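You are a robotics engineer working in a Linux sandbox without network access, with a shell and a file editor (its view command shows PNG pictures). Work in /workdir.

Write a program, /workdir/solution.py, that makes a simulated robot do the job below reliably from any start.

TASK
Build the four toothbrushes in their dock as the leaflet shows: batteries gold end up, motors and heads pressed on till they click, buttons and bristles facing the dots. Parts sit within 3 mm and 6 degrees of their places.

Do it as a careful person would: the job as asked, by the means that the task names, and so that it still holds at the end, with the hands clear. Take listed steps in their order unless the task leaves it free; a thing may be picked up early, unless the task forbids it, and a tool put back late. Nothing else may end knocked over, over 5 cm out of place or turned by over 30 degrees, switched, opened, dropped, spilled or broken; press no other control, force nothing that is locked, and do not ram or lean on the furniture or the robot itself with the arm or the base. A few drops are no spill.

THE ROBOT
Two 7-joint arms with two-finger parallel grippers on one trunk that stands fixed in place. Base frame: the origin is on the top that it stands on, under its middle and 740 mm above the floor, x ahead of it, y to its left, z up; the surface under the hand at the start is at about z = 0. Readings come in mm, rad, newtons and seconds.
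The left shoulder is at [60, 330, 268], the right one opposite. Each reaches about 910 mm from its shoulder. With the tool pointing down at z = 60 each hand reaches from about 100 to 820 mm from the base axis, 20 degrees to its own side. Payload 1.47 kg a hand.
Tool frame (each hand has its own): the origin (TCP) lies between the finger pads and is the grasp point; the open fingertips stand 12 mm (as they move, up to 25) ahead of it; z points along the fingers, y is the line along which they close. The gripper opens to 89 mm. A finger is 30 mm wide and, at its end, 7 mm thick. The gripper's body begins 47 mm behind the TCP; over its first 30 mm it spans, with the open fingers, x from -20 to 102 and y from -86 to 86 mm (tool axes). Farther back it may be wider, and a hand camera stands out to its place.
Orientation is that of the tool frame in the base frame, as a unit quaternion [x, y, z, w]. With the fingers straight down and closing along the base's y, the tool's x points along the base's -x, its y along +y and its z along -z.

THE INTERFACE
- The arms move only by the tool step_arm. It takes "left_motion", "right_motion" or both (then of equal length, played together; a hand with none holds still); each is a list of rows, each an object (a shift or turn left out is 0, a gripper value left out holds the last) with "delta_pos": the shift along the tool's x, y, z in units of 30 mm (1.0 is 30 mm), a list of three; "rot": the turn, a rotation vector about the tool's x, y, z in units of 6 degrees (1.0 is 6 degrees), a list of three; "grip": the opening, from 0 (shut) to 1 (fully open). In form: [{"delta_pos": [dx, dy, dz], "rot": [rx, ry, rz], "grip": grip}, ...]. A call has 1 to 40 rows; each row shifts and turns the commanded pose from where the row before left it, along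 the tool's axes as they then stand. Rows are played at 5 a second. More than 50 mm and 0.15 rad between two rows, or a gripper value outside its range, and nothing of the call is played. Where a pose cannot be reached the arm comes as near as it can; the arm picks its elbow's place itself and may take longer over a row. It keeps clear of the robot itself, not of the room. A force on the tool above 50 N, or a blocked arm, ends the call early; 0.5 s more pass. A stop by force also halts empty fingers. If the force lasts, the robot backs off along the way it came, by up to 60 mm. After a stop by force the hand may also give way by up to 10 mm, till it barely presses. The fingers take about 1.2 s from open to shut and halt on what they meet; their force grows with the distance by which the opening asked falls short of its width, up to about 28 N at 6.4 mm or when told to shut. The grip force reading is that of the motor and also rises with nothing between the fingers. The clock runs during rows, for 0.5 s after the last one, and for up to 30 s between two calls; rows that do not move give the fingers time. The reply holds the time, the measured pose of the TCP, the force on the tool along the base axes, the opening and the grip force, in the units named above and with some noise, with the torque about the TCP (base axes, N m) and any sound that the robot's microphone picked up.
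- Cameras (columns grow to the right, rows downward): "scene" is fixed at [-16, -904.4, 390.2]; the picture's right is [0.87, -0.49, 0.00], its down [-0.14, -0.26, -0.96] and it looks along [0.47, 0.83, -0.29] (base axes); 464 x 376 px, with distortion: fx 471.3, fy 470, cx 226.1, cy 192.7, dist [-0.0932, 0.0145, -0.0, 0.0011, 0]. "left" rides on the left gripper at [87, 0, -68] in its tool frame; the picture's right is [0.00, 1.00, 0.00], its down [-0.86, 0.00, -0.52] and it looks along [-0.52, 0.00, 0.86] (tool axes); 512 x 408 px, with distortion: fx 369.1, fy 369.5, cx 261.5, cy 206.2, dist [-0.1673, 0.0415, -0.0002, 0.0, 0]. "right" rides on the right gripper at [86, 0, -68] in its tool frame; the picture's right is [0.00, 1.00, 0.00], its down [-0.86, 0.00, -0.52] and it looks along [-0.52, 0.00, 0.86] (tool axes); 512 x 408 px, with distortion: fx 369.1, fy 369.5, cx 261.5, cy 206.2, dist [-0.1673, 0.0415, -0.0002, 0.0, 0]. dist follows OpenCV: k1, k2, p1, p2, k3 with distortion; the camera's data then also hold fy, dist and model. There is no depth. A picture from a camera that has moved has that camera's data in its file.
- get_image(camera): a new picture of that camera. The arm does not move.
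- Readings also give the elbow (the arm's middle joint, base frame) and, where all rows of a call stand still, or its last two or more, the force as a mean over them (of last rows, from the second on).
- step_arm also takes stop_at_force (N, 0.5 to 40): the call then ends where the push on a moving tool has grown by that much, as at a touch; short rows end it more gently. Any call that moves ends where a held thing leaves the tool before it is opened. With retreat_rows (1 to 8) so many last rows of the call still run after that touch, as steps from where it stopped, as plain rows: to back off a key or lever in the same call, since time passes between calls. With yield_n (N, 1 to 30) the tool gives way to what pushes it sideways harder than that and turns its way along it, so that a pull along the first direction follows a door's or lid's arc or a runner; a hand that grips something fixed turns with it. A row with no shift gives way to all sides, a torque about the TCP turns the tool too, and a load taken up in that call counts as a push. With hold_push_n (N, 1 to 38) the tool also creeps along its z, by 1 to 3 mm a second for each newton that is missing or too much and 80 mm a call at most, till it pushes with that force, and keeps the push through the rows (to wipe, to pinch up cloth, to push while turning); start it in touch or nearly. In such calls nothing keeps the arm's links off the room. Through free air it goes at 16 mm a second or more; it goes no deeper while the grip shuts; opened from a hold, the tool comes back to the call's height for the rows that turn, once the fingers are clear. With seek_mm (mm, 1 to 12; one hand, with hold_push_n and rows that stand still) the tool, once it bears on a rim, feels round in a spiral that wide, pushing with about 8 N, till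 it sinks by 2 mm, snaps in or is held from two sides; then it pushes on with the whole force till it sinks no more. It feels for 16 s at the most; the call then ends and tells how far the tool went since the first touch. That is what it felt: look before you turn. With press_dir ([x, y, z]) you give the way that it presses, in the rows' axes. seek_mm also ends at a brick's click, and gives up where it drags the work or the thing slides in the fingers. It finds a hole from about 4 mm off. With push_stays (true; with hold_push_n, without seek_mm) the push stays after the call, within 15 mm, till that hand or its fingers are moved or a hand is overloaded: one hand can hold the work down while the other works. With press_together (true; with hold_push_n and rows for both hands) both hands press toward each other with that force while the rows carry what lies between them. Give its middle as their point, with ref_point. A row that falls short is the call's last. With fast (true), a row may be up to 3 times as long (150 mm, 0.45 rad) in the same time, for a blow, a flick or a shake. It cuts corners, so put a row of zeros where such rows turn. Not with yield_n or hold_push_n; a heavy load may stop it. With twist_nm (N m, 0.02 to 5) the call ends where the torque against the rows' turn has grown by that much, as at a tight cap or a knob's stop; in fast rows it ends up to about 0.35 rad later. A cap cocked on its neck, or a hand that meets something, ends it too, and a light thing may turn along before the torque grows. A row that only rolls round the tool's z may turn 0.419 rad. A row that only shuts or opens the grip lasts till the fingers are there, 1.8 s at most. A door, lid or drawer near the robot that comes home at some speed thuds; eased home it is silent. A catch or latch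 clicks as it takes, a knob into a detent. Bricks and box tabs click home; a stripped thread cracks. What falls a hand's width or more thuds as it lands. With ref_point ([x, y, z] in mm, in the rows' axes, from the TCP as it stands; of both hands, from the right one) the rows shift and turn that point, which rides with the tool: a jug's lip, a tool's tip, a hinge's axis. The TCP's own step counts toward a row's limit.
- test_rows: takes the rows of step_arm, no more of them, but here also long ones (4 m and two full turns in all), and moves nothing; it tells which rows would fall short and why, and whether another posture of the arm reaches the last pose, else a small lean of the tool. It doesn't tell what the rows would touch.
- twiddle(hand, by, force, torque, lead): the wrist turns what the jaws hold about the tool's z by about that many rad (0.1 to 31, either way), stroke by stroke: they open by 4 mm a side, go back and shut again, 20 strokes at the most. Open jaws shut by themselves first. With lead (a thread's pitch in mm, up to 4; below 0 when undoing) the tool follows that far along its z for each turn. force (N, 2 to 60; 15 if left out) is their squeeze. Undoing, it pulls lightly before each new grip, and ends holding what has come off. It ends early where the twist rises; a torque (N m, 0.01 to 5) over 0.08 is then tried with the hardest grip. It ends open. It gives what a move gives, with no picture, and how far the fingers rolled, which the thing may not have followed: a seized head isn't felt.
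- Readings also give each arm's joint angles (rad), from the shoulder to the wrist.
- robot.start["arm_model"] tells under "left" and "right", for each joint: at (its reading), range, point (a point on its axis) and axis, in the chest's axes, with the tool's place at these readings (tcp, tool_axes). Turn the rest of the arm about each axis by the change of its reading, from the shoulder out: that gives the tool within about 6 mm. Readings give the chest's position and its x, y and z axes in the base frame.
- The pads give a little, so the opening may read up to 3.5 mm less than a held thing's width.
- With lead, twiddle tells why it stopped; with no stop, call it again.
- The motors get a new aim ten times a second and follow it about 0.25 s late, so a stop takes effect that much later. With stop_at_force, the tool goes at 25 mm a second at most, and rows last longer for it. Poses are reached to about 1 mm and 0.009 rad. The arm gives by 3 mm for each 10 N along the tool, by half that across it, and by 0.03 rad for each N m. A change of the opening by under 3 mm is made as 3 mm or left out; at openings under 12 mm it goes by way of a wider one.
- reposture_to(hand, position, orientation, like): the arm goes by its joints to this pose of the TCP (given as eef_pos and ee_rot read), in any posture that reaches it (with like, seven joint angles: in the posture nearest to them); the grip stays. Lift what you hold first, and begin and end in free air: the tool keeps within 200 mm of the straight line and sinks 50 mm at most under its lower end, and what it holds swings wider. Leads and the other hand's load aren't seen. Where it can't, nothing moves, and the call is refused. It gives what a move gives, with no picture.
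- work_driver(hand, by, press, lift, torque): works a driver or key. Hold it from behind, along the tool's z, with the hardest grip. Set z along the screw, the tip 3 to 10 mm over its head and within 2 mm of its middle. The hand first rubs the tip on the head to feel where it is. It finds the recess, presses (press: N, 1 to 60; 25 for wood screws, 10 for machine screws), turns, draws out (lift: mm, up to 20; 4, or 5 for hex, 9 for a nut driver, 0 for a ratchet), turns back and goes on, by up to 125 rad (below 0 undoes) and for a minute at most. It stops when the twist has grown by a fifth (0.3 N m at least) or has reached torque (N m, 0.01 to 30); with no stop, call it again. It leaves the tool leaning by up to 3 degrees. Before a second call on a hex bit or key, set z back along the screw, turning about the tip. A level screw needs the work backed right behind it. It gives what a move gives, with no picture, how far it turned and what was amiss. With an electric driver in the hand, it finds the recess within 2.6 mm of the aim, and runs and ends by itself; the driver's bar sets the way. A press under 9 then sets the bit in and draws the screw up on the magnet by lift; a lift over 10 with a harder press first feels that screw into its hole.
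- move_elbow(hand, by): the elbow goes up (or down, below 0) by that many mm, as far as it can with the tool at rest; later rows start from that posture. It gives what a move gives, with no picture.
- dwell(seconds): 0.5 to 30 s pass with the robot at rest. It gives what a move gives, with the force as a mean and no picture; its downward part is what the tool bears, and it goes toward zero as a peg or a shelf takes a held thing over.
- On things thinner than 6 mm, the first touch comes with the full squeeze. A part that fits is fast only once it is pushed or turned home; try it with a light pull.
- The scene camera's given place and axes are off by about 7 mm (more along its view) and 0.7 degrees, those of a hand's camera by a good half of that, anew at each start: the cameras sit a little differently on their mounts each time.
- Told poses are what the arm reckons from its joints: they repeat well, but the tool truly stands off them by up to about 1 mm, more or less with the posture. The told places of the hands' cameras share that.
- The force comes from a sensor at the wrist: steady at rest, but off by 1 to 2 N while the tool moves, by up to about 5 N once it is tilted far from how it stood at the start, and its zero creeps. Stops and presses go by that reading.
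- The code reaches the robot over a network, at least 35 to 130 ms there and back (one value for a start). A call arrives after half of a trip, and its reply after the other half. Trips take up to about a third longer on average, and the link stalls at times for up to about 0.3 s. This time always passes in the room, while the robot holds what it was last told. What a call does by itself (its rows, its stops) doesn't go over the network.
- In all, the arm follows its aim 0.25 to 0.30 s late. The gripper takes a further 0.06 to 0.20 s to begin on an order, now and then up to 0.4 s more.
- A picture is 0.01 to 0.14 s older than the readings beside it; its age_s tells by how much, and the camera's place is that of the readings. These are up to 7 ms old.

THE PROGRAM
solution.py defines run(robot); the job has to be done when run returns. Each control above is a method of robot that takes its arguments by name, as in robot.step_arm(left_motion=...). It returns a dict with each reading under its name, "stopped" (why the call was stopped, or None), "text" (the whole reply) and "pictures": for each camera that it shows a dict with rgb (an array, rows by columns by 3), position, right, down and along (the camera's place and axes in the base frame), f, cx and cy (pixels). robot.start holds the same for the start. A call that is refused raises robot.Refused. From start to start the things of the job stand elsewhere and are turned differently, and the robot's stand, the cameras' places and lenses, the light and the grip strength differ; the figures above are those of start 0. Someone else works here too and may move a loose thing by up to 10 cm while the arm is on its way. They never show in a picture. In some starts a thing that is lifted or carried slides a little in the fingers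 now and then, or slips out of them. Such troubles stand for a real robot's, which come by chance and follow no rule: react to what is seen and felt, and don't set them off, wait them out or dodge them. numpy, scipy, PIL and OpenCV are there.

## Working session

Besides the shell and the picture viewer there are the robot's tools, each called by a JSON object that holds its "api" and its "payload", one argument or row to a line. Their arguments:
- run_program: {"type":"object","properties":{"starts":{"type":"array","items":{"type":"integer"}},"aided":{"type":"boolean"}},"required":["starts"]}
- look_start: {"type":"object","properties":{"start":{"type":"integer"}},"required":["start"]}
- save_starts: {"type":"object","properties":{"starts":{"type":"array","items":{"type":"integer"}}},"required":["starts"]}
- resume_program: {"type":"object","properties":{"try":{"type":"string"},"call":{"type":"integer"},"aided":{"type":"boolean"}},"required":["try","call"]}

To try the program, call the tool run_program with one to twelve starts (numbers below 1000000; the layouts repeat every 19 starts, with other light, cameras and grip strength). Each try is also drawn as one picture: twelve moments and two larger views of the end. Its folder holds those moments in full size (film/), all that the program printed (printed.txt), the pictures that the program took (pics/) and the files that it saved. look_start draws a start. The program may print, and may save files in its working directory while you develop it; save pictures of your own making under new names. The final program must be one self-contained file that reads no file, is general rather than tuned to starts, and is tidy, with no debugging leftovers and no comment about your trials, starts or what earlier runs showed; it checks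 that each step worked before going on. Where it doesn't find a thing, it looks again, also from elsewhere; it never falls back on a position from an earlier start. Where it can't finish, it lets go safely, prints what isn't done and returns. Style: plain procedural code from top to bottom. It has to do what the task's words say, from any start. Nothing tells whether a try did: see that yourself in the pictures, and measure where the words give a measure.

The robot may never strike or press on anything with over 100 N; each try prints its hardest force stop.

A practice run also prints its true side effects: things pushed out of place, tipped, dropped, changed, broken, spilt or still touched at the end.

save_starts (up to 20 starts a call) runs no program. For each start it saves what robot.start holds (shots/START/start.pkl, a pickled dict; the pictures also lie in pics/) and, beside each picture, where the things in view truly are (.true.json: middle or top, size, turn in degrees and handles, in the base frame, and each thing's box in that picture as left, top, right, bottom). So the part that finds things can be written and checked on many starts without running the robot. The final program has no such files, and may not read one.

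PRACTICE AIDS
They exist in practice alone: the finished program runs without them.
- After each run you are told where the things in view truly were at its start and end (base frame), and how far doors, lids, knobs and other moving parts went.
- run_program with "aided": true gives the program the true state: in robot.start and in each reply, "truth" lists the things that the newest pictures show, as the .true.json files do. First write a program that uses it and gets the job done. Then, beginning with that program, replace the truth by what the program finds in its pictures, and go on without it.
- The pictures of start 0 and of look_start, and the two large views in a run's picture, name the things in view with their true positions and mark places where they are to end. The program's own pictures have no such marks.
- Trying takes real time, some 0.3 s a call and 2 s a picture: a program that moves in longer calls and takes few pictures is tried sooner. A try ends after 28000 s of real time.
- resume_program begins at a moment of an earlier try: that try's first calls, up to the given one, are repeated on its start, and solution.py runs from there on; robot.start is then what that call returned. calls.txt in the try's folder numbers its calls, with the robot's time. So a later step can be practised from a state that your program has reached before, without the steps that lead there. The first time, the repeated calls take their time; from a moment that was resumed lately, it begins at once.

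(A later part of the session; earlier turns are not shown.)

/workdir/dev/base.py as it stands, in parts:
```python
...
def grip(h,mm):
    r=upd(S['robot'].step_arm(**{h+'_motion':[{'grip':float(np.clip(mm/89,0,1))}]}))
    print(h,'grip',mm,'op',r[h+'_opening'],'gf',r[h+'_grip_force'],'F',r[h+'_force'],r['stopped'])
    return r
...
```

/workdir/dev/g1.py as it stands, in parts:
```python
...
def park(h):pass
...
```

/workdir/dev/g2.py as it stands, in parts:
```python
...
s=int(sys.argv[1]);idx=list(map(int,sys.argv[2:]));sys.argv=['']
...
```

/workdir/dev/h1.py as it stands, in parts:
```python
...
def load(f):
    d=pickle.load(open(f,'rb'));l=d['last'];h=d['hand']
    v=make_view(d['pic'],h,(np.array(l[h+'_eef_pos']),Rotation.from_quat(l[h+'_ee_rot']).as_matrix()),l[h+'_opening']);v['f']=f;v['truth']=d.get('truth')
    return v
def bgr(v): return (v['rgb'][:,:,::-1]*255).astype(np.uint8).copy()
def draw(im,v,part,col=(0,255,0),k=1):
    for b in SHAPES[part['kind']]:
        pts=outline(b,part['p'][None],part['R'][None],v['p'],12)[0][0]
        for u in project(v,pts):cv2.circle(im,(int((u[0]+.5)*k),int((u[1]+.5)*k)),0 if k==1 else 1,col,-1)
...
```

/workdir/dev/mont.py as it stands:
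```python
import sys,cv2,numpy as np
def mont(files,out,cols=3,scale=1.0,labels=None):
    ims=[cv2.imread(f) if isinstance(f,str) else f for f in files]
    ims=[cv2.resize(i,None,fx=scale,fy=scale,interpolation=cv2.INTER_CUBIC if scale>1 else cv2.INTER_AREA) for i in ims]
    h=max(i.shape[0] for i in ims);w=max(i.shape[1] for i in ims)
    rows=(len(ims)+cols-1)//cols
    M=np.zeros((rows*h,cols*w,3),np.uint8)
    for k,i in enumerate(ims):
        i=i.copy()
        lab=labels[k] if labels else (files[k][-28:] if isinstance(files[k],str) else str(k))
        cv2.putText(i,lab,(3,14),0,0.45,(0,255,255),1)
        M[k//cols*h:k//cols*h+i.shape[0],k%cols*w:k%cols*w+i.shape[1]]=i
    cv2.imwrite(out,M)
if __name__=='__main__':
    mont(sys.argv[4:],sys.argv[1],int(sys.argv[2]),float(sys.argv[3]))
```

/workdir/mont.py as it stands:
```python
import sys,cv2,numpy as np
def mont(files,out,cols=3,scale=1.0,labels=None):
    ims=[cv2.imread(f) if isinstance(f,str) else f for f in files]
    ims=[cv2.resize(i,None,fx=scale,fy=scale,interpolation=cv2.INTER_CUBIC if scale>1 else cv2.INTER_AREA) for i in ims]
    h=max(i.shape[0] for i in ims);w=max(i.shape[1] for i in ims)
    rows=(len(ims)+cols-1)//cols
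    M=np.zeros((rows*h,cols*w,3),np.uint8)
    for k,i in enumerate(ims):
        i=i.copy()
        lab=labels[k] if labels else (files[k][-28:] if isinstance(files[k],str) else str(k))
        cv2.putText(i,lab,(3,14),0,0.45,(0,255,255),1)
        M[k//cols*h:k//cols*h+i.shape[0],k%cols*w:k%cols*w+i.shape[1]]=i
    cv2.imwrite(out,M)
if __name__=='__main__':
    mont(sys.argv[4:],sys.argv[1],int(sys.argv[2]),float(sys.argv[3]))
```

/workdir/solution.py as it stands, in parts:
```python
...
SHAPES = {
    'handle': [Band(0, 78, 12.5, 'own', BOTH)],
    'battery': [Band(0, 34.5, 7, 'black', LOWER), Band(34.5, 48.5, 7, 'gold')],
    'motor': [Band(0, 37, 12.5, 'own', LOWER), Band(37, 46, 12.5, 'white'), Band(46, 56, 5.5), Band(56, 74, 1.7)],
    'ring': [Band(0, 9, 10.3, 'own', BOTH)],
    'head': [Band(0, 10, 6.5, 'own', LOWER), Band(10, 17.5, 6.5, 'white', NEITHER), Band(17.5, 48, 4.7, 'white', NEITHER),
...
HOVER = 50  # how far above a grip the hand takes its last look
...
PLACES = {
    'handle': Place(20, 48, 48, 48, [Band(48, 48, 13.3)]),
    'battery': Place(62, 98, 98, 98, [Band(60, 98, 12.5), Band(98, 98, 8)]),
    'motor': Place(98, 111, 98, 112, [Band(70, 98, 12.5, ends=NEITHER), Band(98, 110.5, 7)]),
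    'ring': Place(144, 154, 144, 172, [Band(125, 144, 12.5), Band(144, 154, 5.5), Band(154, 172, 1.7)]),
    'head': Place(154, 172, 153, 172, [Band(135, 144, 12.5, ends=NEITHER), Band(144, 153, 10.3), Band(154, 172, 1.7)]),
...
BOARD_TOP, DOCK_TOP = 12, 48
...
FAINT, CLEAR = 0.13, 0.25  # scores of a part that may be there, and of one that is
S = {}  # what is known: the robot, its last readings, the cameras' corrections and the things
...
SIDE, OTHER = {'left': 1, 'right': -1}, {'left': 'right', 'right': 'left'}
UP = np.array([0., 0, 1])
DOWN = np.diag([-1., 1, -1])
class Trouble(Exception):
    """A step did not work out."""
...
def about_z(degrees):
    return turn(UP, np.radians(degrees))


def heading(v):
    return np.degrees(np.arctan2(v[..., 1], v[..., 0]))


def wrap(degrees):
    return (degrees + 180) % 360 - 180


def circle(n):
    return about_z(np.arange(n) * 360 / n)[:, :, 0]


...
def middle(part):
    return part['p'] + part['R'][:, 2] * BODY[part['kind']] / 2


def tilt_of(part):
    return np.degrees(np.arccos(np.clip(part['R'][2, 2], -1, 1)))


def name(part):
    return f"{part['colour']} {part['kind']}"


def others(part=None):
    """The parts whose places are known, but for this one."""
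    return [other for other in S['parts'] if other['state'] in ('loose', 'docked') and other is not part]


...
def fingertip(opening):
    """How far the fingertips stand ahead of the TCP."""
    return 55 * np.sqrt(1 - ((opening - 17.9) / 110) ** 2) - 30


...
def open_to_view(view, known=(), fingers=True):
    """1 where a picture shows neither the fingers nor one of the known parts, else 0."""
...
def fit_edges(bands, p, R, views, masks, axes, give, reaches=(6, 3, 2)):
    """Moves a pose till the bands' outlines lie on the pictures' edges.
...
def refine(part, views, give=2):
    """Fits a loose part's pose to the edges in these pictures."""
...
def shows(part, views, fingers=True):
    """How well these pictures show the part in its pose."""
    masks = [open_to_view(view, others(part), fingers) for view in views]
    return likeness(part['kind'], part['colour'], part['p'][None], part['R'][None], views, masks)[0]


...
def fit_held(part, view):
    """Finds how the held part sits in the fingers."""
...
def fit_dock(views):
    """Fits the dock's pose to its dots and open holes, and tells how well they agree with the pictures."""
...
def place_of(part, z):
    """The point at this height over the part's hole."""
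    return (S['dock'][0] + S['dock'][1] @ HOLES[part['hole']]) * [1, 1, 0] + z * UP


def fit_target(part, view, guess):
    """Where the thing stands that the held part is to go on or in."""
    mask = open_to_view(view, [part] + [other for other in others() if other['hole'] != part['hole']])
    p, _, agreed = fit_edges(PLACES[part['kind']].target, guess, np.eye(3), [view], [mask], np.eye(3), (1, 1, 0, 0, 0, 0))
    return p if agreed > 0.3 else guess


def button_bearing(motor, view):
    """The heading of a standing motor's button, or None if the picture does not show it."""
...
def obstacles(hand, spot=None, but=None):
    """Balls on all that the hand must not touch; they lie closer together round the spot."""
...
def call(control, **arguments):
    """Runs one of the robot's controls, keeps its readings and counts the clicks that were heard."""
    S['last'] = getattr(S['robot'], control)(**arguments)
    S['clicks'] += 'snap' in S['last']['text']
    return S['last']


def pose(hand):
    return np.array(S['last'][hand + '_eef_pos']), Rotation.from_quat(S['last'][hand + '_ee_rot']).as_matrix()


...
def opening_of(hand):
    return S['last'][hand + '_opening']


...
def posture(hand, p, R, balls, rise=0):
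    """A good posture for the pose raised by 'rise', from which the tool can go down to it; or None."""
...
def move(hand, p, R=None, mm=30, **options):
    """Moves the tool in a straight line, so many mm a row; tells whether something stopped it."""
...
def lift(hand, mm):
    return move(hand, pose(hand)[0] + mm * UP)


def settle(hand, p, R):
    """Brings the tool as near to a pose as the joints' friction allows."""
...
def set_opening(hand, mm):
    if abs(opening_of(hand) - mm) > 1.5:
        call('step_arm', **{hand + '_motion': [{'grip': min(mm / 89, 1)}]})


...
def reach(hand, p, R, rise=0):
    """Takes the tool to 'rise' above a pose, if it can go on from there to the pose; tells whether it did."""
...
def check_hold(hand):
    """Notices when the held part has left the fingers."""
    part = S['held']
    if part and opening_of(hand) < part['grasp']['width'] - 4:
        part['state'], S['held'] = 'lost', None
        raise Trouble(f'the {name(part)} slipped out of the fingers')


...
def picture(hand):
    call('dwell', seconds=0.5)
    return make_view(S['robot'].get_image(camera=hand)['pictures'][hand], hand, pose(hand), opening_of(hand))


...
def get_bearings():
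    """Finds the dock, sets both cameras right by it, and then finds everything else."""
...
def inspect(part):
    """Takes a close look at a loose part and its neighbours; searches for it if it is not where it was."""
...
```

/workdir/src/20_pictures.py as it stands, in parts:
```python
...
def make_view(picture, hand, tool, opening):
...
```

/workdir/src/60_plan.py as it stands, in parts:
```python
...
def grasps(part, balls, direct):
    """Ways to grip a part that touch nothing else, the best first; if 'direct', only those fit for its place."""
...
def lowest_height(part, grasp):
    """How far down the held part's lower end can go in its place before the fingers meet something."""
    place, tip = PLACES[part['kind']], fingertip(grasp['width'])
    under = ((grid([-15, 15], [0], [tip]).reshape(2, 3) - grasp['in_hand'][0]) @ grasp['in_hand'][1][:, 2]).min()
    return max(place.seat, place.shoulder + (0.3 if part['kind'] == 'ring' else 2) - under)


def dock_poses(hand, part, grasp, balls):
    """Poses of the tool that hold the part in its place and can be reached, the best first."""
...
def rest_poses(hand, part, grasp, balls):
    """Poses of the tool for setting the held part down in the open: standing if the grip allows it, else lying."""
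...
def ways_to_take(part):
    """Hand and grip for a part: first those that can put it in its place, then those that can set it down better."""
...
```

```bash
cd /workdir; cat > src/70_steps.py <<'E'
# ---------------------------------------------------------------- handling the parts

def close_on(hand, width):
    """Shuts the fingers and tells whether they hold something that wide."""
    call('step_arm', **{hand + '_motion': [{'grip': 0}]})
    return -3.5 < opening_of(hand) - width < 2.5


def let_go(hand, part, state):
    """Opens the fingers a little, notes where the part is left, and lifts the hand clear of it."""
    p, R = pose(hand)
    foot, turned = part['grasp']['in_hand']
    part.update(p=p + R @ foot, R=R @ turned, state=state)
    S['held'] = None
    set_opening(hand, part['grasp']['width'] + 10)
    move(hand, p + 45 * UP, mm=10)


def pick(part):
    """Takes a part; gives the hand, and whether the grip is fit for putting the part in its place."""
    for hand, grasp, direct in itertools.islice(ways_to_take(part), 8):
        set_opening(hand, grasp['opening'])
        if reach(hand, grasp['p'], grasp['R'], HOVER):
            break
    else:
        raise Trouble(f'there is no way to grip the {name(part)}')

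    views = [picture(hand)]
    before = dict(part)
    refine(part, views, 1)
    if shows(part, views) < min(FAINT, 0.5 * part['score']):
        raise Trouble(f'the {name(part)} is not where it was')
    swivel = about_z(wrap(heading(part['R'][:, 2]) - heading(before['R'][:, 2])) * (abs(part['R'][2, 2]) < 0.9))
    p, R = middle(part) + swivel @ (grasp['p'] - middle(before)), swivel @ grasp['R']
    p[2] = grasp['p'][2]

    settle(hand, p + 25 * UP, R)
    move(hand, p, R, 3, stop_at_force=5)
    if pose(hand)[0][2] > p[2] + 2.5 or not close_on(hand, grasp['width']):
        set_opening(hand, grasp['opening'])
        lift(hand, HOVER)
        raise Trouble(f'the fingers missed the {name(part)}')

    foot, turned = grasp['in_hand']
    if part['kind'] == 'head':
        front = turned[:, 0] @ np.array([[0, 1, 0], np.cross([0, 1, 0], turned[:, 2])]).T
        turned = turned @ about_z(np.round(heading(front) / 90) * 90 - heading(front)).T
    grasp['in_hand'] = (foot + (p - pose(hand)[0])[2] * R[2], turned)
    part.update(state='held', grasp=grasp, hand=hand)
    S['held'] = part
    move(hand, p + HOVER * UP, mm=12)
    check_hold(hand)
    return hand, direct


def set_down(hand, part):
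    """Sets the held part down in the open, from where it can be taken with a better grip."""
    fit_held(part, picture(hand))
    for p, R in itertools.islice(rest_poses(hand, part, part['grasp'], obstacles(hand)), 12):
        if suits_next_grip(part, p, R) and reach(hand, p, R, HOVER):
            move(hand, p, R, 3, stop_at_force=4)
            check_hold(hand)
            return let_go(hand, part, 'loose')
    raise Trouble(f'there is no room to set the {name(part)} down')


def line_up(hand, part, target, height):
    """Looks at the held part and its target, and brings the part's lower end upright to this height over it."""
    view = picture(hand)
    check_hold(hand)
    if fit_held(part, view) < FAINT:
        raise Trouble(f'the {name(part)} sits badly in the fingers')
    if height > PLACES[part['kind']].top + 8:
        if not fit_dock([view]):
            S['dock_in_doubt'] = True
        target = place_of(part, 0)
    target = fit_target(part, view, target)
    foot, turned = part['grasp']['in_hand']
    R = Rotation.align_vectors([UP], [part['R'][:, 2]])[0].as_matrix() @ view['tool'][1]
    if part['kind'] == 'head':
        R = about_z(heading(-S['dock'][1][:, 0]) - heading(R @ turned[:, 0])) @ R
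    settle(hand, target + height * UP - R @ foot, R)
    return target, R


def insert(hand, part):
    """Carries the held part to its place and lowers it in, feeling round for the opening if it meets the rim."""
    place, grasp = PLACES[part['kind']], part['grasp']
    around = obstacles(hand, place_of(part, place.rim))
    for p, R in itertools.islice(dock_poses(hand, part, grasp, around), 6):
        if reach(hand, p, R, place.top + 30 - lowest_height(part, grasp)):
            break
    else:
        raise Trouble(f'the {name(part)} cannot be brought to its place')

    target, R = line_up(hand, part, None, place.top + 9)
    target, R = line_up(hand, part, target, place.rim + 3)
    foot, goal = R @ grasp['in_hand'][0], lowest_height(part, grasp)
    if goal > place.rim - 5:
        raise Trouble(f'the {name(part)} has slid too far in the fingers')
    for offset in np.r_[[[0, 0, 0]], 0.8 * circle(5), 1.6 * circle(8)]:
        if offset.any():
            lift(hand, 3)
            settle(hand, target + offset + (place.rim + 2) * UP - foot, R)
        move(hand, pose(hand)[0] * [1, 1, 0] + (goal - foot[2] - 0.5) * UP, mm=1.5, stop_at_force=4)
        check_hold(hand)
        if pose(hand)[0][2] + foot[2] < place.rim - 4:
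            return
    lift(hand, place.top + 25 - place.rim)
    raise Trouble(f'the {name(part)} would not go in')


def press_home(hand, seat):
    """Presses down till a click is heard; 'seat' is the tool's height when the held part is home."""
    clicks = S['clicks']
    for force in (17, 23, 30):
        move(hand, pose(hand)[0] * [1, 1, 0] + (seat - 2 - 0.3 * force) * UP, mm=1, stop_at_force=force)
        if S['clicks'] > clicks:
            return True
    return False


def turn_hand(hand, degrees):
    """Turns the upright tool on the spot."""
    rows = int(abs(degrees) / 15) + 1
    call('step_arm', **{hand + '_motion': [{'rot': [0, 0, float(-degrees / rows / 6)]}] * rows})


def click_motor(hand, motor):
    """Turns the motor on its handle till the button faces the dot, and presses it home."""
    front, opening = heading(-S['dock'][1][:, 0]), 35
    p, R = motor['p'] + (30 + fingertip(25)) * UP, about_z(front + 180) @ DOWN
    set_opening(hand, opening)
    if not reach(hand, p, R, HOVER):
        raise Trouble(f'the {name(motor)} cannot be reached in the dock')
    settle(hand, p + 20 * UP, R)
    for _ in range(10):
        settle(hand, p, R)
        bearing = button_bearing(motor, picture(hand))
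        error = 115 * SIDE[hand] if bearing is None else wrap(front - bearing)
        ahead = error * (error * SIDE[hand] < 0 and abs(error) > 8)
        if ahead:
            turn_hand(hand, -ahead)
        if not close_on(hand, 25):
            break
        if abs(error) <= 8:
            bearing = button_bearing(motor, picture(hand))
            turn_hand(hand, error if bearing is None else wrap(front - bearing))
            motor['clicked'] = motor.get('clicked') or press_home(hand, p[2])
            bearing = button_bearing(motor, picture(hand))
            if motor['clicked'] and bearing is not None and abs(wrap(front - bearing)) < 2:
                set_opening(hand, opening)
                return lift(hand, HOVER)
        else:
            turn_hand(hand, error)
        set_opening(hand, opening)
        if abs(error) > 8 and not ahead:
            turn_hand(hand, -error)
    set_opening(hand, opening)
    lift(hand, HOVER)
    raise Trouble(f'the {name(motor)} would not click on with its button to the dot')


def check_seated(hand, part):
    """Looks whether a part that was let go sits in its place."""
    views = [picture(hand)]
    seat = PLACES[part['kind']].seat
    part.update(p=place_of(part, seat), R=S['dock'][1] @ about_z(180))
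    mask = open_to_view(views[0], [other for other in others() if other['hole'] != part['hole']])
    bands = [band._replace(low=max(band.low, PLACES[part['kind']].shoulder - seat), ends=(False, band.ends[1]))
             for band in SHAPES[part['kind']] if band.high + seat > PLACES[part['kind']].shoulder]
    p, _, agreed = fit_edges(bands, part['p'], part['R'], views, [mask], np.eye(3), (0.6, 0.6, 3, 0, 0, 0), (8, 4, 2))
    S['note']('seated', name(part), (p - part['p']).round(1), round(agreed, 2), round(shows(part, views), 2))
    part['p'] = p * [1, 1, 0] + seat * UP


def install(part):
    """Brings one part from wherever it lies into its place."""
    for _ in range(4):
        inspect(part)
        hand, direct = pick(part)
        if direct:
            break
        set_down(hand, part)
    else:
        raise Trouble(f'the {name(part)} could not be set down for a better grip')
    insert(hand, part)
    if part['kind'] == 'head':
        foot = pose(hand)[1] @ part['grasp']['in_hand'][0]
        part['clicked'] = press_home(hand, PLACES['head'].seat - foot[2])
    let_go(hand, part, 'docked')
    check_seated(hand, part)
    if part['kind'] == 'motor':
        click_motor(hand, part)


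E
cat >> src/60_plan.py <<'E'
def suits_next_grip(part, p, R):
    """Whether the part, set down from this pose of the tool, could then be gripped for its place."""
    foot, turned = part['grasp']['in_hand']
    rested = {**part, 'p': p + R @ foot, 'R': R @ turned}
    if part['kind'] == 'ring' or rested['R'][2, 2] > 0.9:
        return True
    balls = obstacles(part['hand'], middle(rested))
    return any(posture(part['hand'], grasp['p'], grasp['R'], balls, HOVER) is not None
               for grasp in grasps(rested, balls, True) if grasp['cost'] < 8)


E
cat > src/90_run.py <<'E'
# ---------------------------------------------------------------- the job

def run(robot):
    S.update(robot=robot, last=robot.start, model=robot.start['arm_model'], chest=np.array(robot.start['chest position']),
             mount={hand: np.zeros(6) for hand in SIDE}, white={}, parts=[], cloths=[], decoys=[], held=None, clicks=0)
    # Till they are found, the hands keep clear of these as if they stood in the middle of the work space.
    S.update(dock=(np.array([310., 0, DOCK_TOP]), np.eye(3)), board=(np.array([340., 0, BOARD_TOP]), np.eye(3)),
             leaflet=(np.array([490., 0, 0]), np.eye(3)))
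    get_bearings()
    for kind in SHAPES:
        waiting = [part for part in S['parts'] if part['kind'] == kind]
        for _ in range(12):
            if waiting:
                part = waiting.pop(0)
                try:
                    install(part)
                except Trouble as trouble:
                    print(trouble)
                    if S['held']:
                        set_down(part['hand'], part)
                    if part['state'] != 'docked':
                        waiting.append(part)
    for hand in SIDE:
        park(hand)
E
cat > dev/trace.py <<'E'


# ---- development tracing
import sys,pickle,time,traceback
np.set_printoptions(precision=1,suppress=True,linewidth=200)
_LOG=open('log.txt','w');_N={'call':0,'pic':0,'depth':0}
def note(*a):
    print(f"[{_N['call']}|{_N['pic']}] "+' '*_N['depth']+' '.join(str(x) for x in a),file=_LOG,flush=True)
S['note']=note
def _short(x):
    if isinstance(x,dict):return name(x) if 'kind' in x else 'view' if 'lab' in x else ('score %.2f'%x['score']+(' p%s tilt %.0f'%(x['p'],tilt_of(x)) if 'p' in x else '')) if 'score' in x else 'dict'
    if isinstance(x,(list,tuple)):return '('+','.join(_short(y) for y in x[:4])+')'
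    if isinstance(x,np.ndarray):return 'R(yaw %.1f pitch %.1f)'%(wrap(heading(x[:,1])-90),np.degrees(np.arcsin(np.clip(x[2,0],-1,1)))) if x.shape==(3,3) else str(x) if x.size<8 else 'arr'
    if isinstance(x,float):return '%.2f'%x
    return str(x)
def _wrap(n,before=False,extra=None):
    f=globals()[n]
    def g(*a,**k):
        if before:note('>',n,*map(_short,a))
        _N['depth']+=1
        try:r=f(*a,**k)
        except Trouble as t:
            note('TROUBLE',n,t);raise
        finally:_N['depth']-=1
        if not before:note(n,*map(_short,a),'->',_short(r),extra(*a) if extra else '')
        return r
    globals()[n]=g
class _Robot:
    def __init__(s,r):s.r=r;s.start=r.start;s.Refused=r.Refused
    def __getattr__(s,n):
        def g(**k):
            _N['call']+=1
            try:r=getattr(s.r,n)(**k)
            except s.Refused as e:note('REFUSED',n,str(e)[:200]);raise
            if n=='get_image':
                _N['pic']+=1;h=k['camera']
                keepS={a:b for a,b in S.items() if a not in('robot','last','note')}
                pickle.dump({'pic':r['pictures'][h],'truth':r.get('truth'),'last':{a:b for a,b in S['last'].items() if a not in('pictures','truth','arm_model')},'hand':h,'S':keepS,'call':_N['call']},open(f"{_N['pic']:03d}.pkl",'wb'))
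            elif n=='test_rows':
                if 'every row' not in r['text']:note('TEST',r['text'][:250])
            elif r['stopped'] or 'heard' in r['text']:
                h=k.get('hand') or ('left' if 'left_motion' in k else 'right')
                note('  stop' if r['stopped'] else '  sound',r[h+'_eef_pos'],r[h+'_force'],'' if 'as was asked' in str(r['stopped']) else r['stopped'],[l for l in r['text'].split('\n') if 'heard' in l])
            return r
        return g
def _inh(p,*a):
    f,t=p['grasp']['in_hand'];return 'in_hand %s axis %s'%(f,np.round(t[:,2]*57.3,1))
for _n in('install','survey','inspect','insert','set_down','click_motor','get_bearings','check_dock'):_wrap(_n,True)
for _n in('fit_target','button_bearing','press_home','fit_dock','shows','bore_shows'):_wrap(_n)
_wrap('calibrate',extra=lambda h,v:'%s %s %.1f'%(S['mount'][h],S['dock'][0],heading(S['dock'][1][:,0])))
_wrap('fit_held',extra=_inh)
_wrap('refine',extra=lambda p,*a:'score %.2f mid %s tilt %.0f head %.0f'%(p['score'],middle(p),tilt_of(p),heading(p['R'][:,2 if tilt_of(p)%180>1 else 0])))
_wrap('pick',extra=lambda p:_inh(p)+' cost %.1f %s op %.1f'%(p['grasp']['cost'],_short(p['grasp']['R']),opening_of(p['hand'])))
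_wrap('find_parts',extra=lambda v,P:' '.join('%s:%s'%(q['kind'][:2],'--' if q['state']=='lost' else '%d'%(100*q['score'])) for q in P))
_wrap('let_go',extra=lambda h,p,s:'%s tilt %.1f'%(p['p'],tilt_of(p)))
_run=run
def run(robot):
    t0=time.time();c0=time.process_time()
    try:_run(_Robot(robot))
    except Exception:
        note('CRASH',traceback.format_exc());print('CRASH',traceback.format_exc()[-300:])
    note('END real %.0f cpu %.0f sim %.0f'%(time.time()-t0,time.process_time()-c0,S['last']['t']))
E
cat src/*.py dev/trace.py > solution.py; python3 -c "import ast;ast.parse(open('solution.py').read())"
```

```text
(no output)
```

{"api": "run_program", "payload": {
  "starts": [0],
  "aided": true
}}

```text
start 0: the program ran to its end; ended at 2422 s after 1827 calls; force stops 0; side effects: none; picture: runs/013_start0/film.png
truly, at the start (base frame, mm): blue brush handle middle [473.0, 361.0, 51.0], turned 11.0 degrees; toothbrush battery middle [276.0, 158.0, 37.0], turned -45.0 degrees; yellow name ring middle [234.0, -310.0, 17.0], turned 172.0 degrees; pink brush handle middle [509.0, -49.0, 51.0], turned 148.0 degrees; toothbrush battery middle [313.0, 249.0, 37.0], turned -119.0 degrees; green name ring middle [305.0, -305.0, 17.0], turned 94.0 degrees; orange brush handle middle [368.0, 240.0, 51.0], turned 146.0 degrees; toothbrush battery middle [317.0, 284.0, 37.0], turned -90.0 degrees; purple name ring middle [211.0, -157.0, 17.0], turned 160.0 degrees; teal brush handle middle [353.0, 321.0, 51.0], turned -176.0 degrees; toothbrush battery middle [245.0, 164.0, 37.0], turned 81.0 degrees; red name ring middle [235.0, -234.0, 17.0], turned 25.0 degrees; blue brush motor middle [483.0, -279.0, 25.0], turned 50.0 degrees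; blue brush head middle [360.0, -344.0, 50.0], turned -90.0 degrees; pink brush motor middle [434.0, -418.0, 25.0], turned 159.0 degrees; pink brush head middle [360.0, -220.0, 50.0], turned -90.0 degrees
truly, at the end (base frame, mm): blue brush handle middle [406.0, 55.0, 24.0], turned 88.0 degrees; toothbrush battery middle [329.0, -121.0, 87.0], turned -53.0 degrees; pink brush handle middle [357.0, -27.0, 60.0], turned -76.0 degrees; toothbrush battery middle [330.0, -60.0, 87.0], turned -129.0 degrees; orange brush handle middle [330.0, -60.0, 59.0], turned 144.0 degrees; toothbrush battery middle [334.0, 66.0, 45.0], turned -168.0 degrees; purple name ring middle [330.0, -60.0, 149.0], turned 31.0 degrees; teal brush handle middle [329.0, -120.0, 59.0], turned -178.0 degrees; toothbrush battery middle [335.0, -6.0, 45.0], turned 98.0 degrees; blue brush motor middle [289.0, 59.0, 60.0], turned 91.0 degrees; pink brush motor middle [297.0, 25.0, 60.0], turned -110.0 degrees; pink brush head middle [352.0, -2.0, 64.0], turned -95.0 degrees; orange brush motor middle [330.0, -60.0, 135.0], turned -135.0 degrees; orange brush head middle [178.0, -76.0, 13.0], turned 12.0 degrees; teal brush motor middle [238.0, -123.0, 24.0], turned 81.0 degrees; teal brush head middle [268.0, -120.0, 50.0], turned -91.0 degrees
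the gold battery would not go in
the blue motor would not click on with its button to the dot
the pink motor is not where it was
the orange motor would not click on with its button to the dot
the teal motor would not click on with its button to the dot
the pink motor sits badly in the fingers
the pink motor would not click on with its button to the dot
the yellow ring has slid too far in the fingers
the purple ring would not go in
the purple ring cannot be brought to its place
```

```bash
cd /workdir; tail -1 runs/013_start0/log.txt; head -75 runs/013_start0/log.txt | cut -c1-190
```

```text
[1827|224] END real 1309 cpu 131 sim 2422
[0|0] > get_bearings
[32|7]  calibrate left (view,view,view,view) -> True [ 0.6  2.6 -2.7 -0.6 -0.5  0.5] [330.1 -30.9  48. ] -0.0
[77|19]  calibrate right (view,view,view,view) -> True [-4.4 -2.3 -4.4 -0.7 -0.5  0.4] [330.5 -30.9  48. ] 0.1
[93|24]  find_parts (view,view,view,view) (blue handle,gold battery,blue motor,yellow ring) -> None ha:58 ba:39 mo:62 ri:69 he:41 ha:56 ba:55 mo:55 ri:67 he:38 ha:75 ba:46 mo:71 ri:66 he:35 
[93|24] > install blue handle
[93|24]  > inspect blue handle
[105|27]   refine blue handle (view,view,view) -> None score 0.58 mid [472.8 360.   51. ] tilt 0 head 0
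[105|27]   bore_shows blue handle (view,view,view) (gold battery,blue motor,yellow ring,blue head) -> 0.98 
[105|27]   bore_shows blue handle (view,view,view) (gold battery,blue motor,yellow ring,blue head) -> 0.00 
[114|28]   refine blue handle (view) 1 -> None score 0.58 mid [473.  359.7  51. ] tilt 0 head 0
[114|28]   shows blue handle (view) -> 0.46 
[122|28]  pick blue handle -> (left,True) in_hand [ 0.   0.  70.4] axis [  0.    0.  -57.3] cost 0.0 R(yaw 0.0 pitch 0.0) op 24.8
[122|28]  > insert left blue handle
[130|29]   fit_held blue handle view -> 0.21 in_hand [-28.9  -0.1  63.4] axis [ 25.3  -0.1 -51.4]
[130|29]   fit_dock (view) -> True 
[130|29]   fit_target blue handle view [330.1  58.8   0. ] -> [330.1  58.7   0. ] 
[137|30]   fit_held blue handle view -> 0.27 in_hand [-19.7   0.7  82.9] axis [ -0.   -0.3 -57.3]
[137|30]   fit_target blue handle view [330.1  58.7   0. ] -> [330.1  58.7   0. ] 
[141|30]     stop [310.2, 58.7, 118.1] [-0.1, 0.5, 0.9]  []
[143|30]  let_go left blue handle docked -> None [330.2  58.9  35.2] tilt 0.3
[145|31]  shows blue handle (view) -> 0.16 
[145|31]  seated blue handle [-0.   0.6  1. ] 0.39 0.16
[145|31] > install pink handle
[145|31]  > inspect pink handle
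[157|34]   refine pink handle (view,view,view) -> None score 0.63 mid [509.3 -50.2  51. ] tilt 0 head 0
[157|34]   bore_shows pink handle (view,view,view) (blue handle,gold battery,blue motor,yellow ring) -> 0.97 
[157|34]   bore_shows pink handle (view,view,view) (blue handle,gold battery,blue motor,yellow ring) -> 0.00 
[163|35]   refine pink handle (view) 1 -> None score 0.63 mid [509.7 -49.9  51. ] tilt 0 head 0
[163|35]   shows pink handle (view) -> 0.48 
[168|35]  pick pink handle -> (right,True) in_hand [ 0.   0.  71.1] axis [  0.    0.  -57.3] cost 0.0 R(yaw 0.0 pitch 0.0) op 23.9
[168|35]  > insert right pink handle
[174|36]   fit_held pink handle view -> 0.29 in_hand [-6.5 -0.4 81.3] axis [ 11.9   0.  -56.1]
[174|36]   fit_dock (view) -> True 
[174|36]   fit_target pink handle view [330.   -0.8   0. ] -> [329.9  -1.    0. ] 
[181|37]   fit_held pink handle view -> 0.27 in_hand [-8.8 -0.5 83. ] axis [ 28.    0.1 -50. ]
[181|37]   fit_target pink handle view [329.9  -1.    0. ] -> [330.3  -0.9   0. ] 
[186|37]     stop [361.7, -0.2, 103.6] [-1.6, 0.0, 1.3]  []
[188|37]  let_go right pink handle docked -> None [328.6  -0.3  27. ] tilt 0.4
[190|38]  shows pink handle (view) -> 0.34 
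[190|38]  seated pink handle [-0.7 -0.2 -0. ] 0.58 0.34
[190|38] > install orange handle
[190|38]  > inspect orange handle
[204|41]   refine orange handle (view,view,view) -> None score 0.70 mid [368.1 238.9  51. ] tilt 0 head 0
[204|41]   bore_shows orange handle (view,view,view) (blue handle,gold battery,blue motor,yellow ring) -> 0.98 
[204|41]   bore_shows orange handle (view,view,view) (blue handle,gold battery,blue motor,yellow ring) -> 0.00 
[210|42]   refine orange handle (view) 1 -> None score 0.70 mid [368.4 238.9  51. ] tilt 0 head 0
[210|42]   shows orange handle (view) -> 0.46 
[218|42]  pick orange handle -> (left,True) in_hand [ 0.   0.  70.1] axis [  0.    0.  -57.3] cost 0.0 R(yaw 0.0 pitch 0.0) op 23.9
[218|42]  > insert left orange handle
[224|43]   fit_held orange handle view -> 0.28 in_hand [-1.5 -1.1 70.2] axis [  1.8   0.2 -57.3]
[224|43]   fit_dock (view) -> True 
[224|43]   fit_target orange handle view [330.1 -61.    0. ] -> [330.1 -61.    0. ] 
[229|44]   fit_held orange handle view -> 0.28 in_hand [-0.  -1.1 66.6] axis [  5.3   0.1 -57.1]
[229|44]   fit_target orange handle view [330.1 -61.    0. ] -> [330.2 -61.2   0. ] 
[231|44]     stop [334.9, -60.7, 93.5] [0.0, -0.4, -0.8]  []
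[233|44]  let_go left orange handle docked -> None [328.7 -61.8  27.2] tilt 0.1
[235|45]  shows orange handle (view) -> 0.30 
[235|45]  seated orange handle [-0.2 -0.8 -1.4] 0.93 0.3
[235|45] > install teal handle
[235|45]  > inspect teal handle
[248|48]   refine teal handle (view,view,view) -> None score 0.61 mid [353. 320.  51.] tilt 0 head 0
[248|48]   bore_shows teal handle (view,view,view) (blue handle,gold battery,blue motor,yellow ring) -> 0.97 
[248|48]   bore_shows teal handle (view,view,view) (blue handle,gold battery,blue motor,yellow ring) -> 0.00 
[254|49]   refine teal handle (view) 1 -> None score 0.61 mid [352.9 320.   50.9] tilt 0 head 0
[254|49]   shows teal handle (view) -> 0.39 
[262|49]  pick teal handle -> (left,True) in_hand [ 0.   0.  71.2] axis [  0.    0.  -57.3] cost 0.0 R(yaw 0.0 pitch 0.0) op 23.9
[262|49]  > insert left teal handle
[269|50]   fit_held teal handle view -> 0.25 in_hand [-1.7 -1.1 70.8] axis [  1.7   0.2 -57.3]
[269|50]   fit_dock (view) -> True 
[269|50]   fit_target teal handle view [ 330.2 -121.1    0. ] -> [ 330.2 -121.2    0. ] 
[276|51]   fit_held teal handle view -> 0.22 in_hand [-1.7 -1.  71. ] axis [  1.8   0.1 -57.3]
[276|51]   fit_target teal handle view [ 330.2 -121.2    0. ] -> [ 330.2 -121.2    0. ] 
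[284|51]  let_go left teal handle docked -> None [ 330.2 -121.    20.3] tilt 0.7
[286|52]  shows teal handle (view) -> 0.23 
[286|52]  seated teal handle [-0.2 -0.1 -1.6] 0.82 0.23
```

```bash
cd /workdir
cat > dev/h2.py <<'E'
exec(open('/workdir/dev/h1.py').read())
def get(run,n):
    """restores S as it was at picture n of a run and gives the view"""
    d=pickle.load(open(f'/workdir/runs/{run}/{n:03d}.pkl','rb'));S.update(d['S']);l=S['last']=d['last'];h=d['hand']
    v=make_view(d['pic'],h,(np.array(l[h+'_eef_pos']),Rotation.from_quat(l[h+'_ee_rot']).as_matrix()),l[h+'_opening']);v['truth']=d.get('truth');v['n']=n;v['call']=d['call']
    return v
def heldpose(v):
    q=S['held'];f,t=q['grasp']['in_hand'];return {**q,'p':v['tool'][0]+v['tool'][1]@f,'R':v['tool'][1]@t}
def gam(im,g=0.7):return (255*(im/255.)**g).astype(np.uint8)
E
grep -E "^\S+ +(pick|fit_held)" runs/013_start0/log.txt | awk '/pick/{k=1;next} k{print; k=0}' | cut -c1-120 | sed 's/view -> //'; cat > dev/q1.py <<'E'
exec(open('/workdir/dev/h2.py').read())
ims=[];L=[]
for n in map(int,sys.argv[2:]):
    v=get(sys.argv[1],n);im=bgr(v)
    if S['held']:draw(im,v,heldpose(v))
    ims.append(im[60:,130:390]);L.append(str(n))
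mont(ims,'v/a.png',7,1.1,L)
E
```

```text
[130|29]   fit_held blue handle 0.21 in_hand [-28.9  -0.1  63.4] axis [ 25.3  -0.1 -51.4]
[174|36]   fit_held pink handle 0.29 in_hand [-6.5 -0.4 81.3] axis [ 11.9   0.  -56.1]
[224|43]   fit_held orange handle 0.28 in_hand [-1.5 -1.1 70.2] axis [  1.8   0.2 -57.3]
[269|50]   fit_held teal handle 0.25 in_hand [-1.7 -1.1 70.8] axis [  1.7   0.2 -57.3]
[318|57]   fit_held gold battery 0.19 in_hand [-5.6 -0.8 57.5] axis [ -2.8  -0.3 -57.2]
[405|64]   fit_held gold battery 0.16 in_hand [-12.4  -0.3  37.7] axis [ 29.1  -0.1 -49.4]
[446|71]   fit_held gold battery 0.16 in_hand [ 0.5 -0.5 53.2] axis [ -0.5  -0.1 -57.3]
[492|78]   fit_held gold battery 0.19 in_hand [ 0.1 -0.7 51.8] axis [ -0.3  -0.1 -57.3]
[551|85]   fit_held gold battery 0.20 in_hand [-2.7 -0.7 58.4] axis [ -2.5  -0.4 -57.2]
[591|92]   fit_held blue motor 0.34 in_hand [26.1 -0.6 43.3] axis [-53.7   0.  -20. ]
[693|104]   fit_held orange motor 0.29 in_hand [29.5 -0.6 42.8] axis [-52.7   0.  -22.5]
[870|121]   fit_held teal motor 0.14 in_hand [-15.4   0.7  30.7] axis [ 49.4  -0.  -29. ]
[906|126]   fit_held teal motor 0.25 in_hand [-8.4 -0.2 64.8] axis [ -2.3  -0.1 -57.3]
[966|134]   fit_held pink motor 0.21 in_hand [-43.4   0.1  12.1] axis [57.   0.   6.2]
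[1010|139]   fit_held pink motor 0.18 in_hand [26.5 -0.6 40.6] axis [-36.5   0.1 -44.2]
[1065|146]   fit_held pink motor 0.25 in_hand [-1.6 -0.4 54.3] axis [  2.1   0.2 -57.3]
[1127|154]   fit_held yellow ring 0.42 in_hand [-1.6 -0.4 22.6] axis [ 37.4  -0.  -43.4]
[1180|161]   fit_held green ring 0.38 in_hand [-8.8 -0.1 34.5] axis [ 36.9   0.  -43.8]
[1236|168]   fit_held purple ring 0.29 in_hand [-8.9 -0.2 33.4] axis [  8.6   0.  -56.7]
[1396|175]   fit_held red ring 0.39 in_hand [ 2.2 -0.2 26.6] axis [ -0.6  -0.  -57.3]
[1451|182]   fit_held yellow ring 0.31 in_hand [ 0.  -0.3 25.9] axis [ -0.9   0.  -57.3]
[1562|189]  fit_held purple ring 0.22 in_hand [-9.2  0.  32.3] axis [-21.4   0.  -53.2]
[1620|194]   fit_held purple ring 0.30 in_hand [ 0.1 -0.3 27.5] axis [ -0.8  -0.  -57.3]
[1665|201]   fit_held blue head 0.27 in_hand [-0.5 -0.3 58.3] axis [  0.6   0.1 -57.3]
[1711|208]   fit_held pink head 0.23 in_hand [-8.6 -0.1 69.8] axis [ -1.8  -0.2 -57.3]
[1757|215]   fit_held orange head 0.29 in_hand [-3.9 -0.1 65.5] axis [ -4.2  -0.  -57.1]
[1805|222]   fit_held teal head 0.27 in_hand [-8.8 -0.1 70.8] axis [ -2.2  -0.1 -57.3]
```

```bash
cd /workdir; python3 dev/q1.py 013_start0 29 36 43 50 57 71 85 92 104 154 161 175 201 222
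```

```text
(no output)
```

View /workdir/v/a.png

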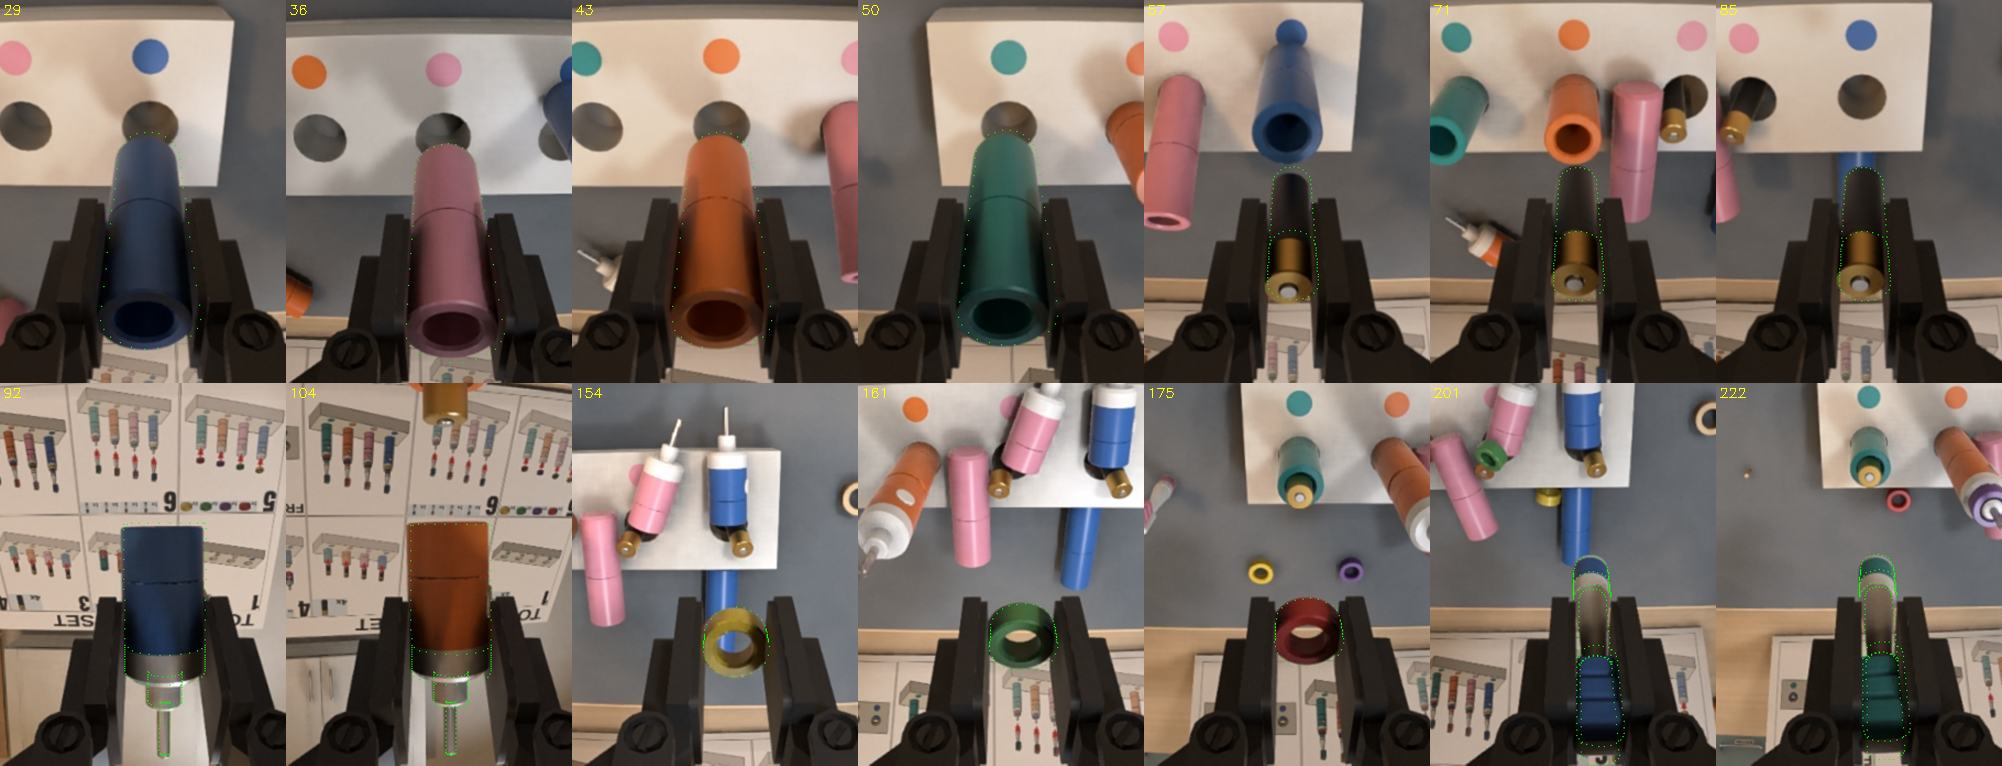

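```bash
cd /workdir; for d in runs/007_start*; do python3 - $d <<'E'
import sys,os,glob,time
d=sys.argv[1];f=sorted(glob.glob(d+'/*.pkl'));t=[os.path.getmtime(x) for x in f]
print(d,time.strftime('%H:%M:%S',time.gmtime(min(t))),round(max(t)-min(t)),time.strftime('%H:%M:%S',time.gmtime(os.path.getmtime(d+'/film.png'))))
E
done; head -3 runs/013_start0/calls.txt | cut -c1-200; awk '{print $2}' runs/013_start0/calls.txt | sort | uniq -c | sort -rn | head -5; sed -n 93,146p runs/013_start0/calls.txt | cut -c1-50 | paste - - - 
```

```text
runs/007_start19 07:47:32 29 00:00:00
runs/007_start20 07:47:03 32 00:00:00
runs/007_start21 07:47:03 37 00:00:00
runs/007_start22 07:47:16 31 00:00:00
runs/007_start23 07:47:02 32 00:00:00
runs/007_start24 07:47:22 37 00:00:00
runs/007_start25 07:47:16 32 00:00:00
runs/007_start26 07:47:25 30 00:00:00
runs/007_start27 07:47:09 31 00:00:00
runs/007_start28 07:47:32 28 00:00:00
1 2.4 s reposture_to
2 4.0 s reposture_to
3 5.1 s dwell
      2 974.2
      2 968.4
      2 96.9
      2 906.1
      2 891.5
93 113.5 s get_image	94 141.2 s reposture_to	95 144.9 s reposture_to
96 148.6 s reposture_to	97 149.6 s dwell	98 149.7 s get_image
99 151.6 s reposture_to	100 153.4 s reposture_to	101 154.5 s dwell
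102 154.7 s get_image	103 158.3 s reposture_to	104 159.3 s dwell
105 159.4 s get_image	106 165.2 s step_arm	107 166.8 s step_arm
108 168.2 s reposture_to	109 169.8 s reposture_to	110 171.4 s reposture_to
111 177.8 s step_arm	112 177.9 s test_rows	113 178.9 s dwell
114 179.0 s get_image	115 180.7 s step_arm	116 181.5 s step_arm
117 182.3 s step_arm	118 183.1 s step_arm	119 183.9 s step_arm
120 186.4 s step_arm	121 187.8 s step_arm	122 189.4 s step_arm
123 191.4 s step_arm	124 193.2 s reposture_to	125 195.0 s reposture_to
126 196.9 s reposture_to	127 204.0 s step_arm	128 204.1 s test_rows
129 205.2 s dwell	130 205.2 s get_image	131 206.9 s step_arm
132 207.7 s step_arm	133 208.5 s step_arm	134 209.4 s step_arm
135 210.2 s step_arm	136 211.2 s dwell	137 211.4 s get_image
138 213.2 s step_arm	139 214.0 s step_arm	140 214.8 s step_arm
141 218.3 s step_arm	142 219.5 s step_arm	143 221.1 s step_arm
144 222.2 s dwell	145 222.2 s get_image	146 223.4 s step_arm
```

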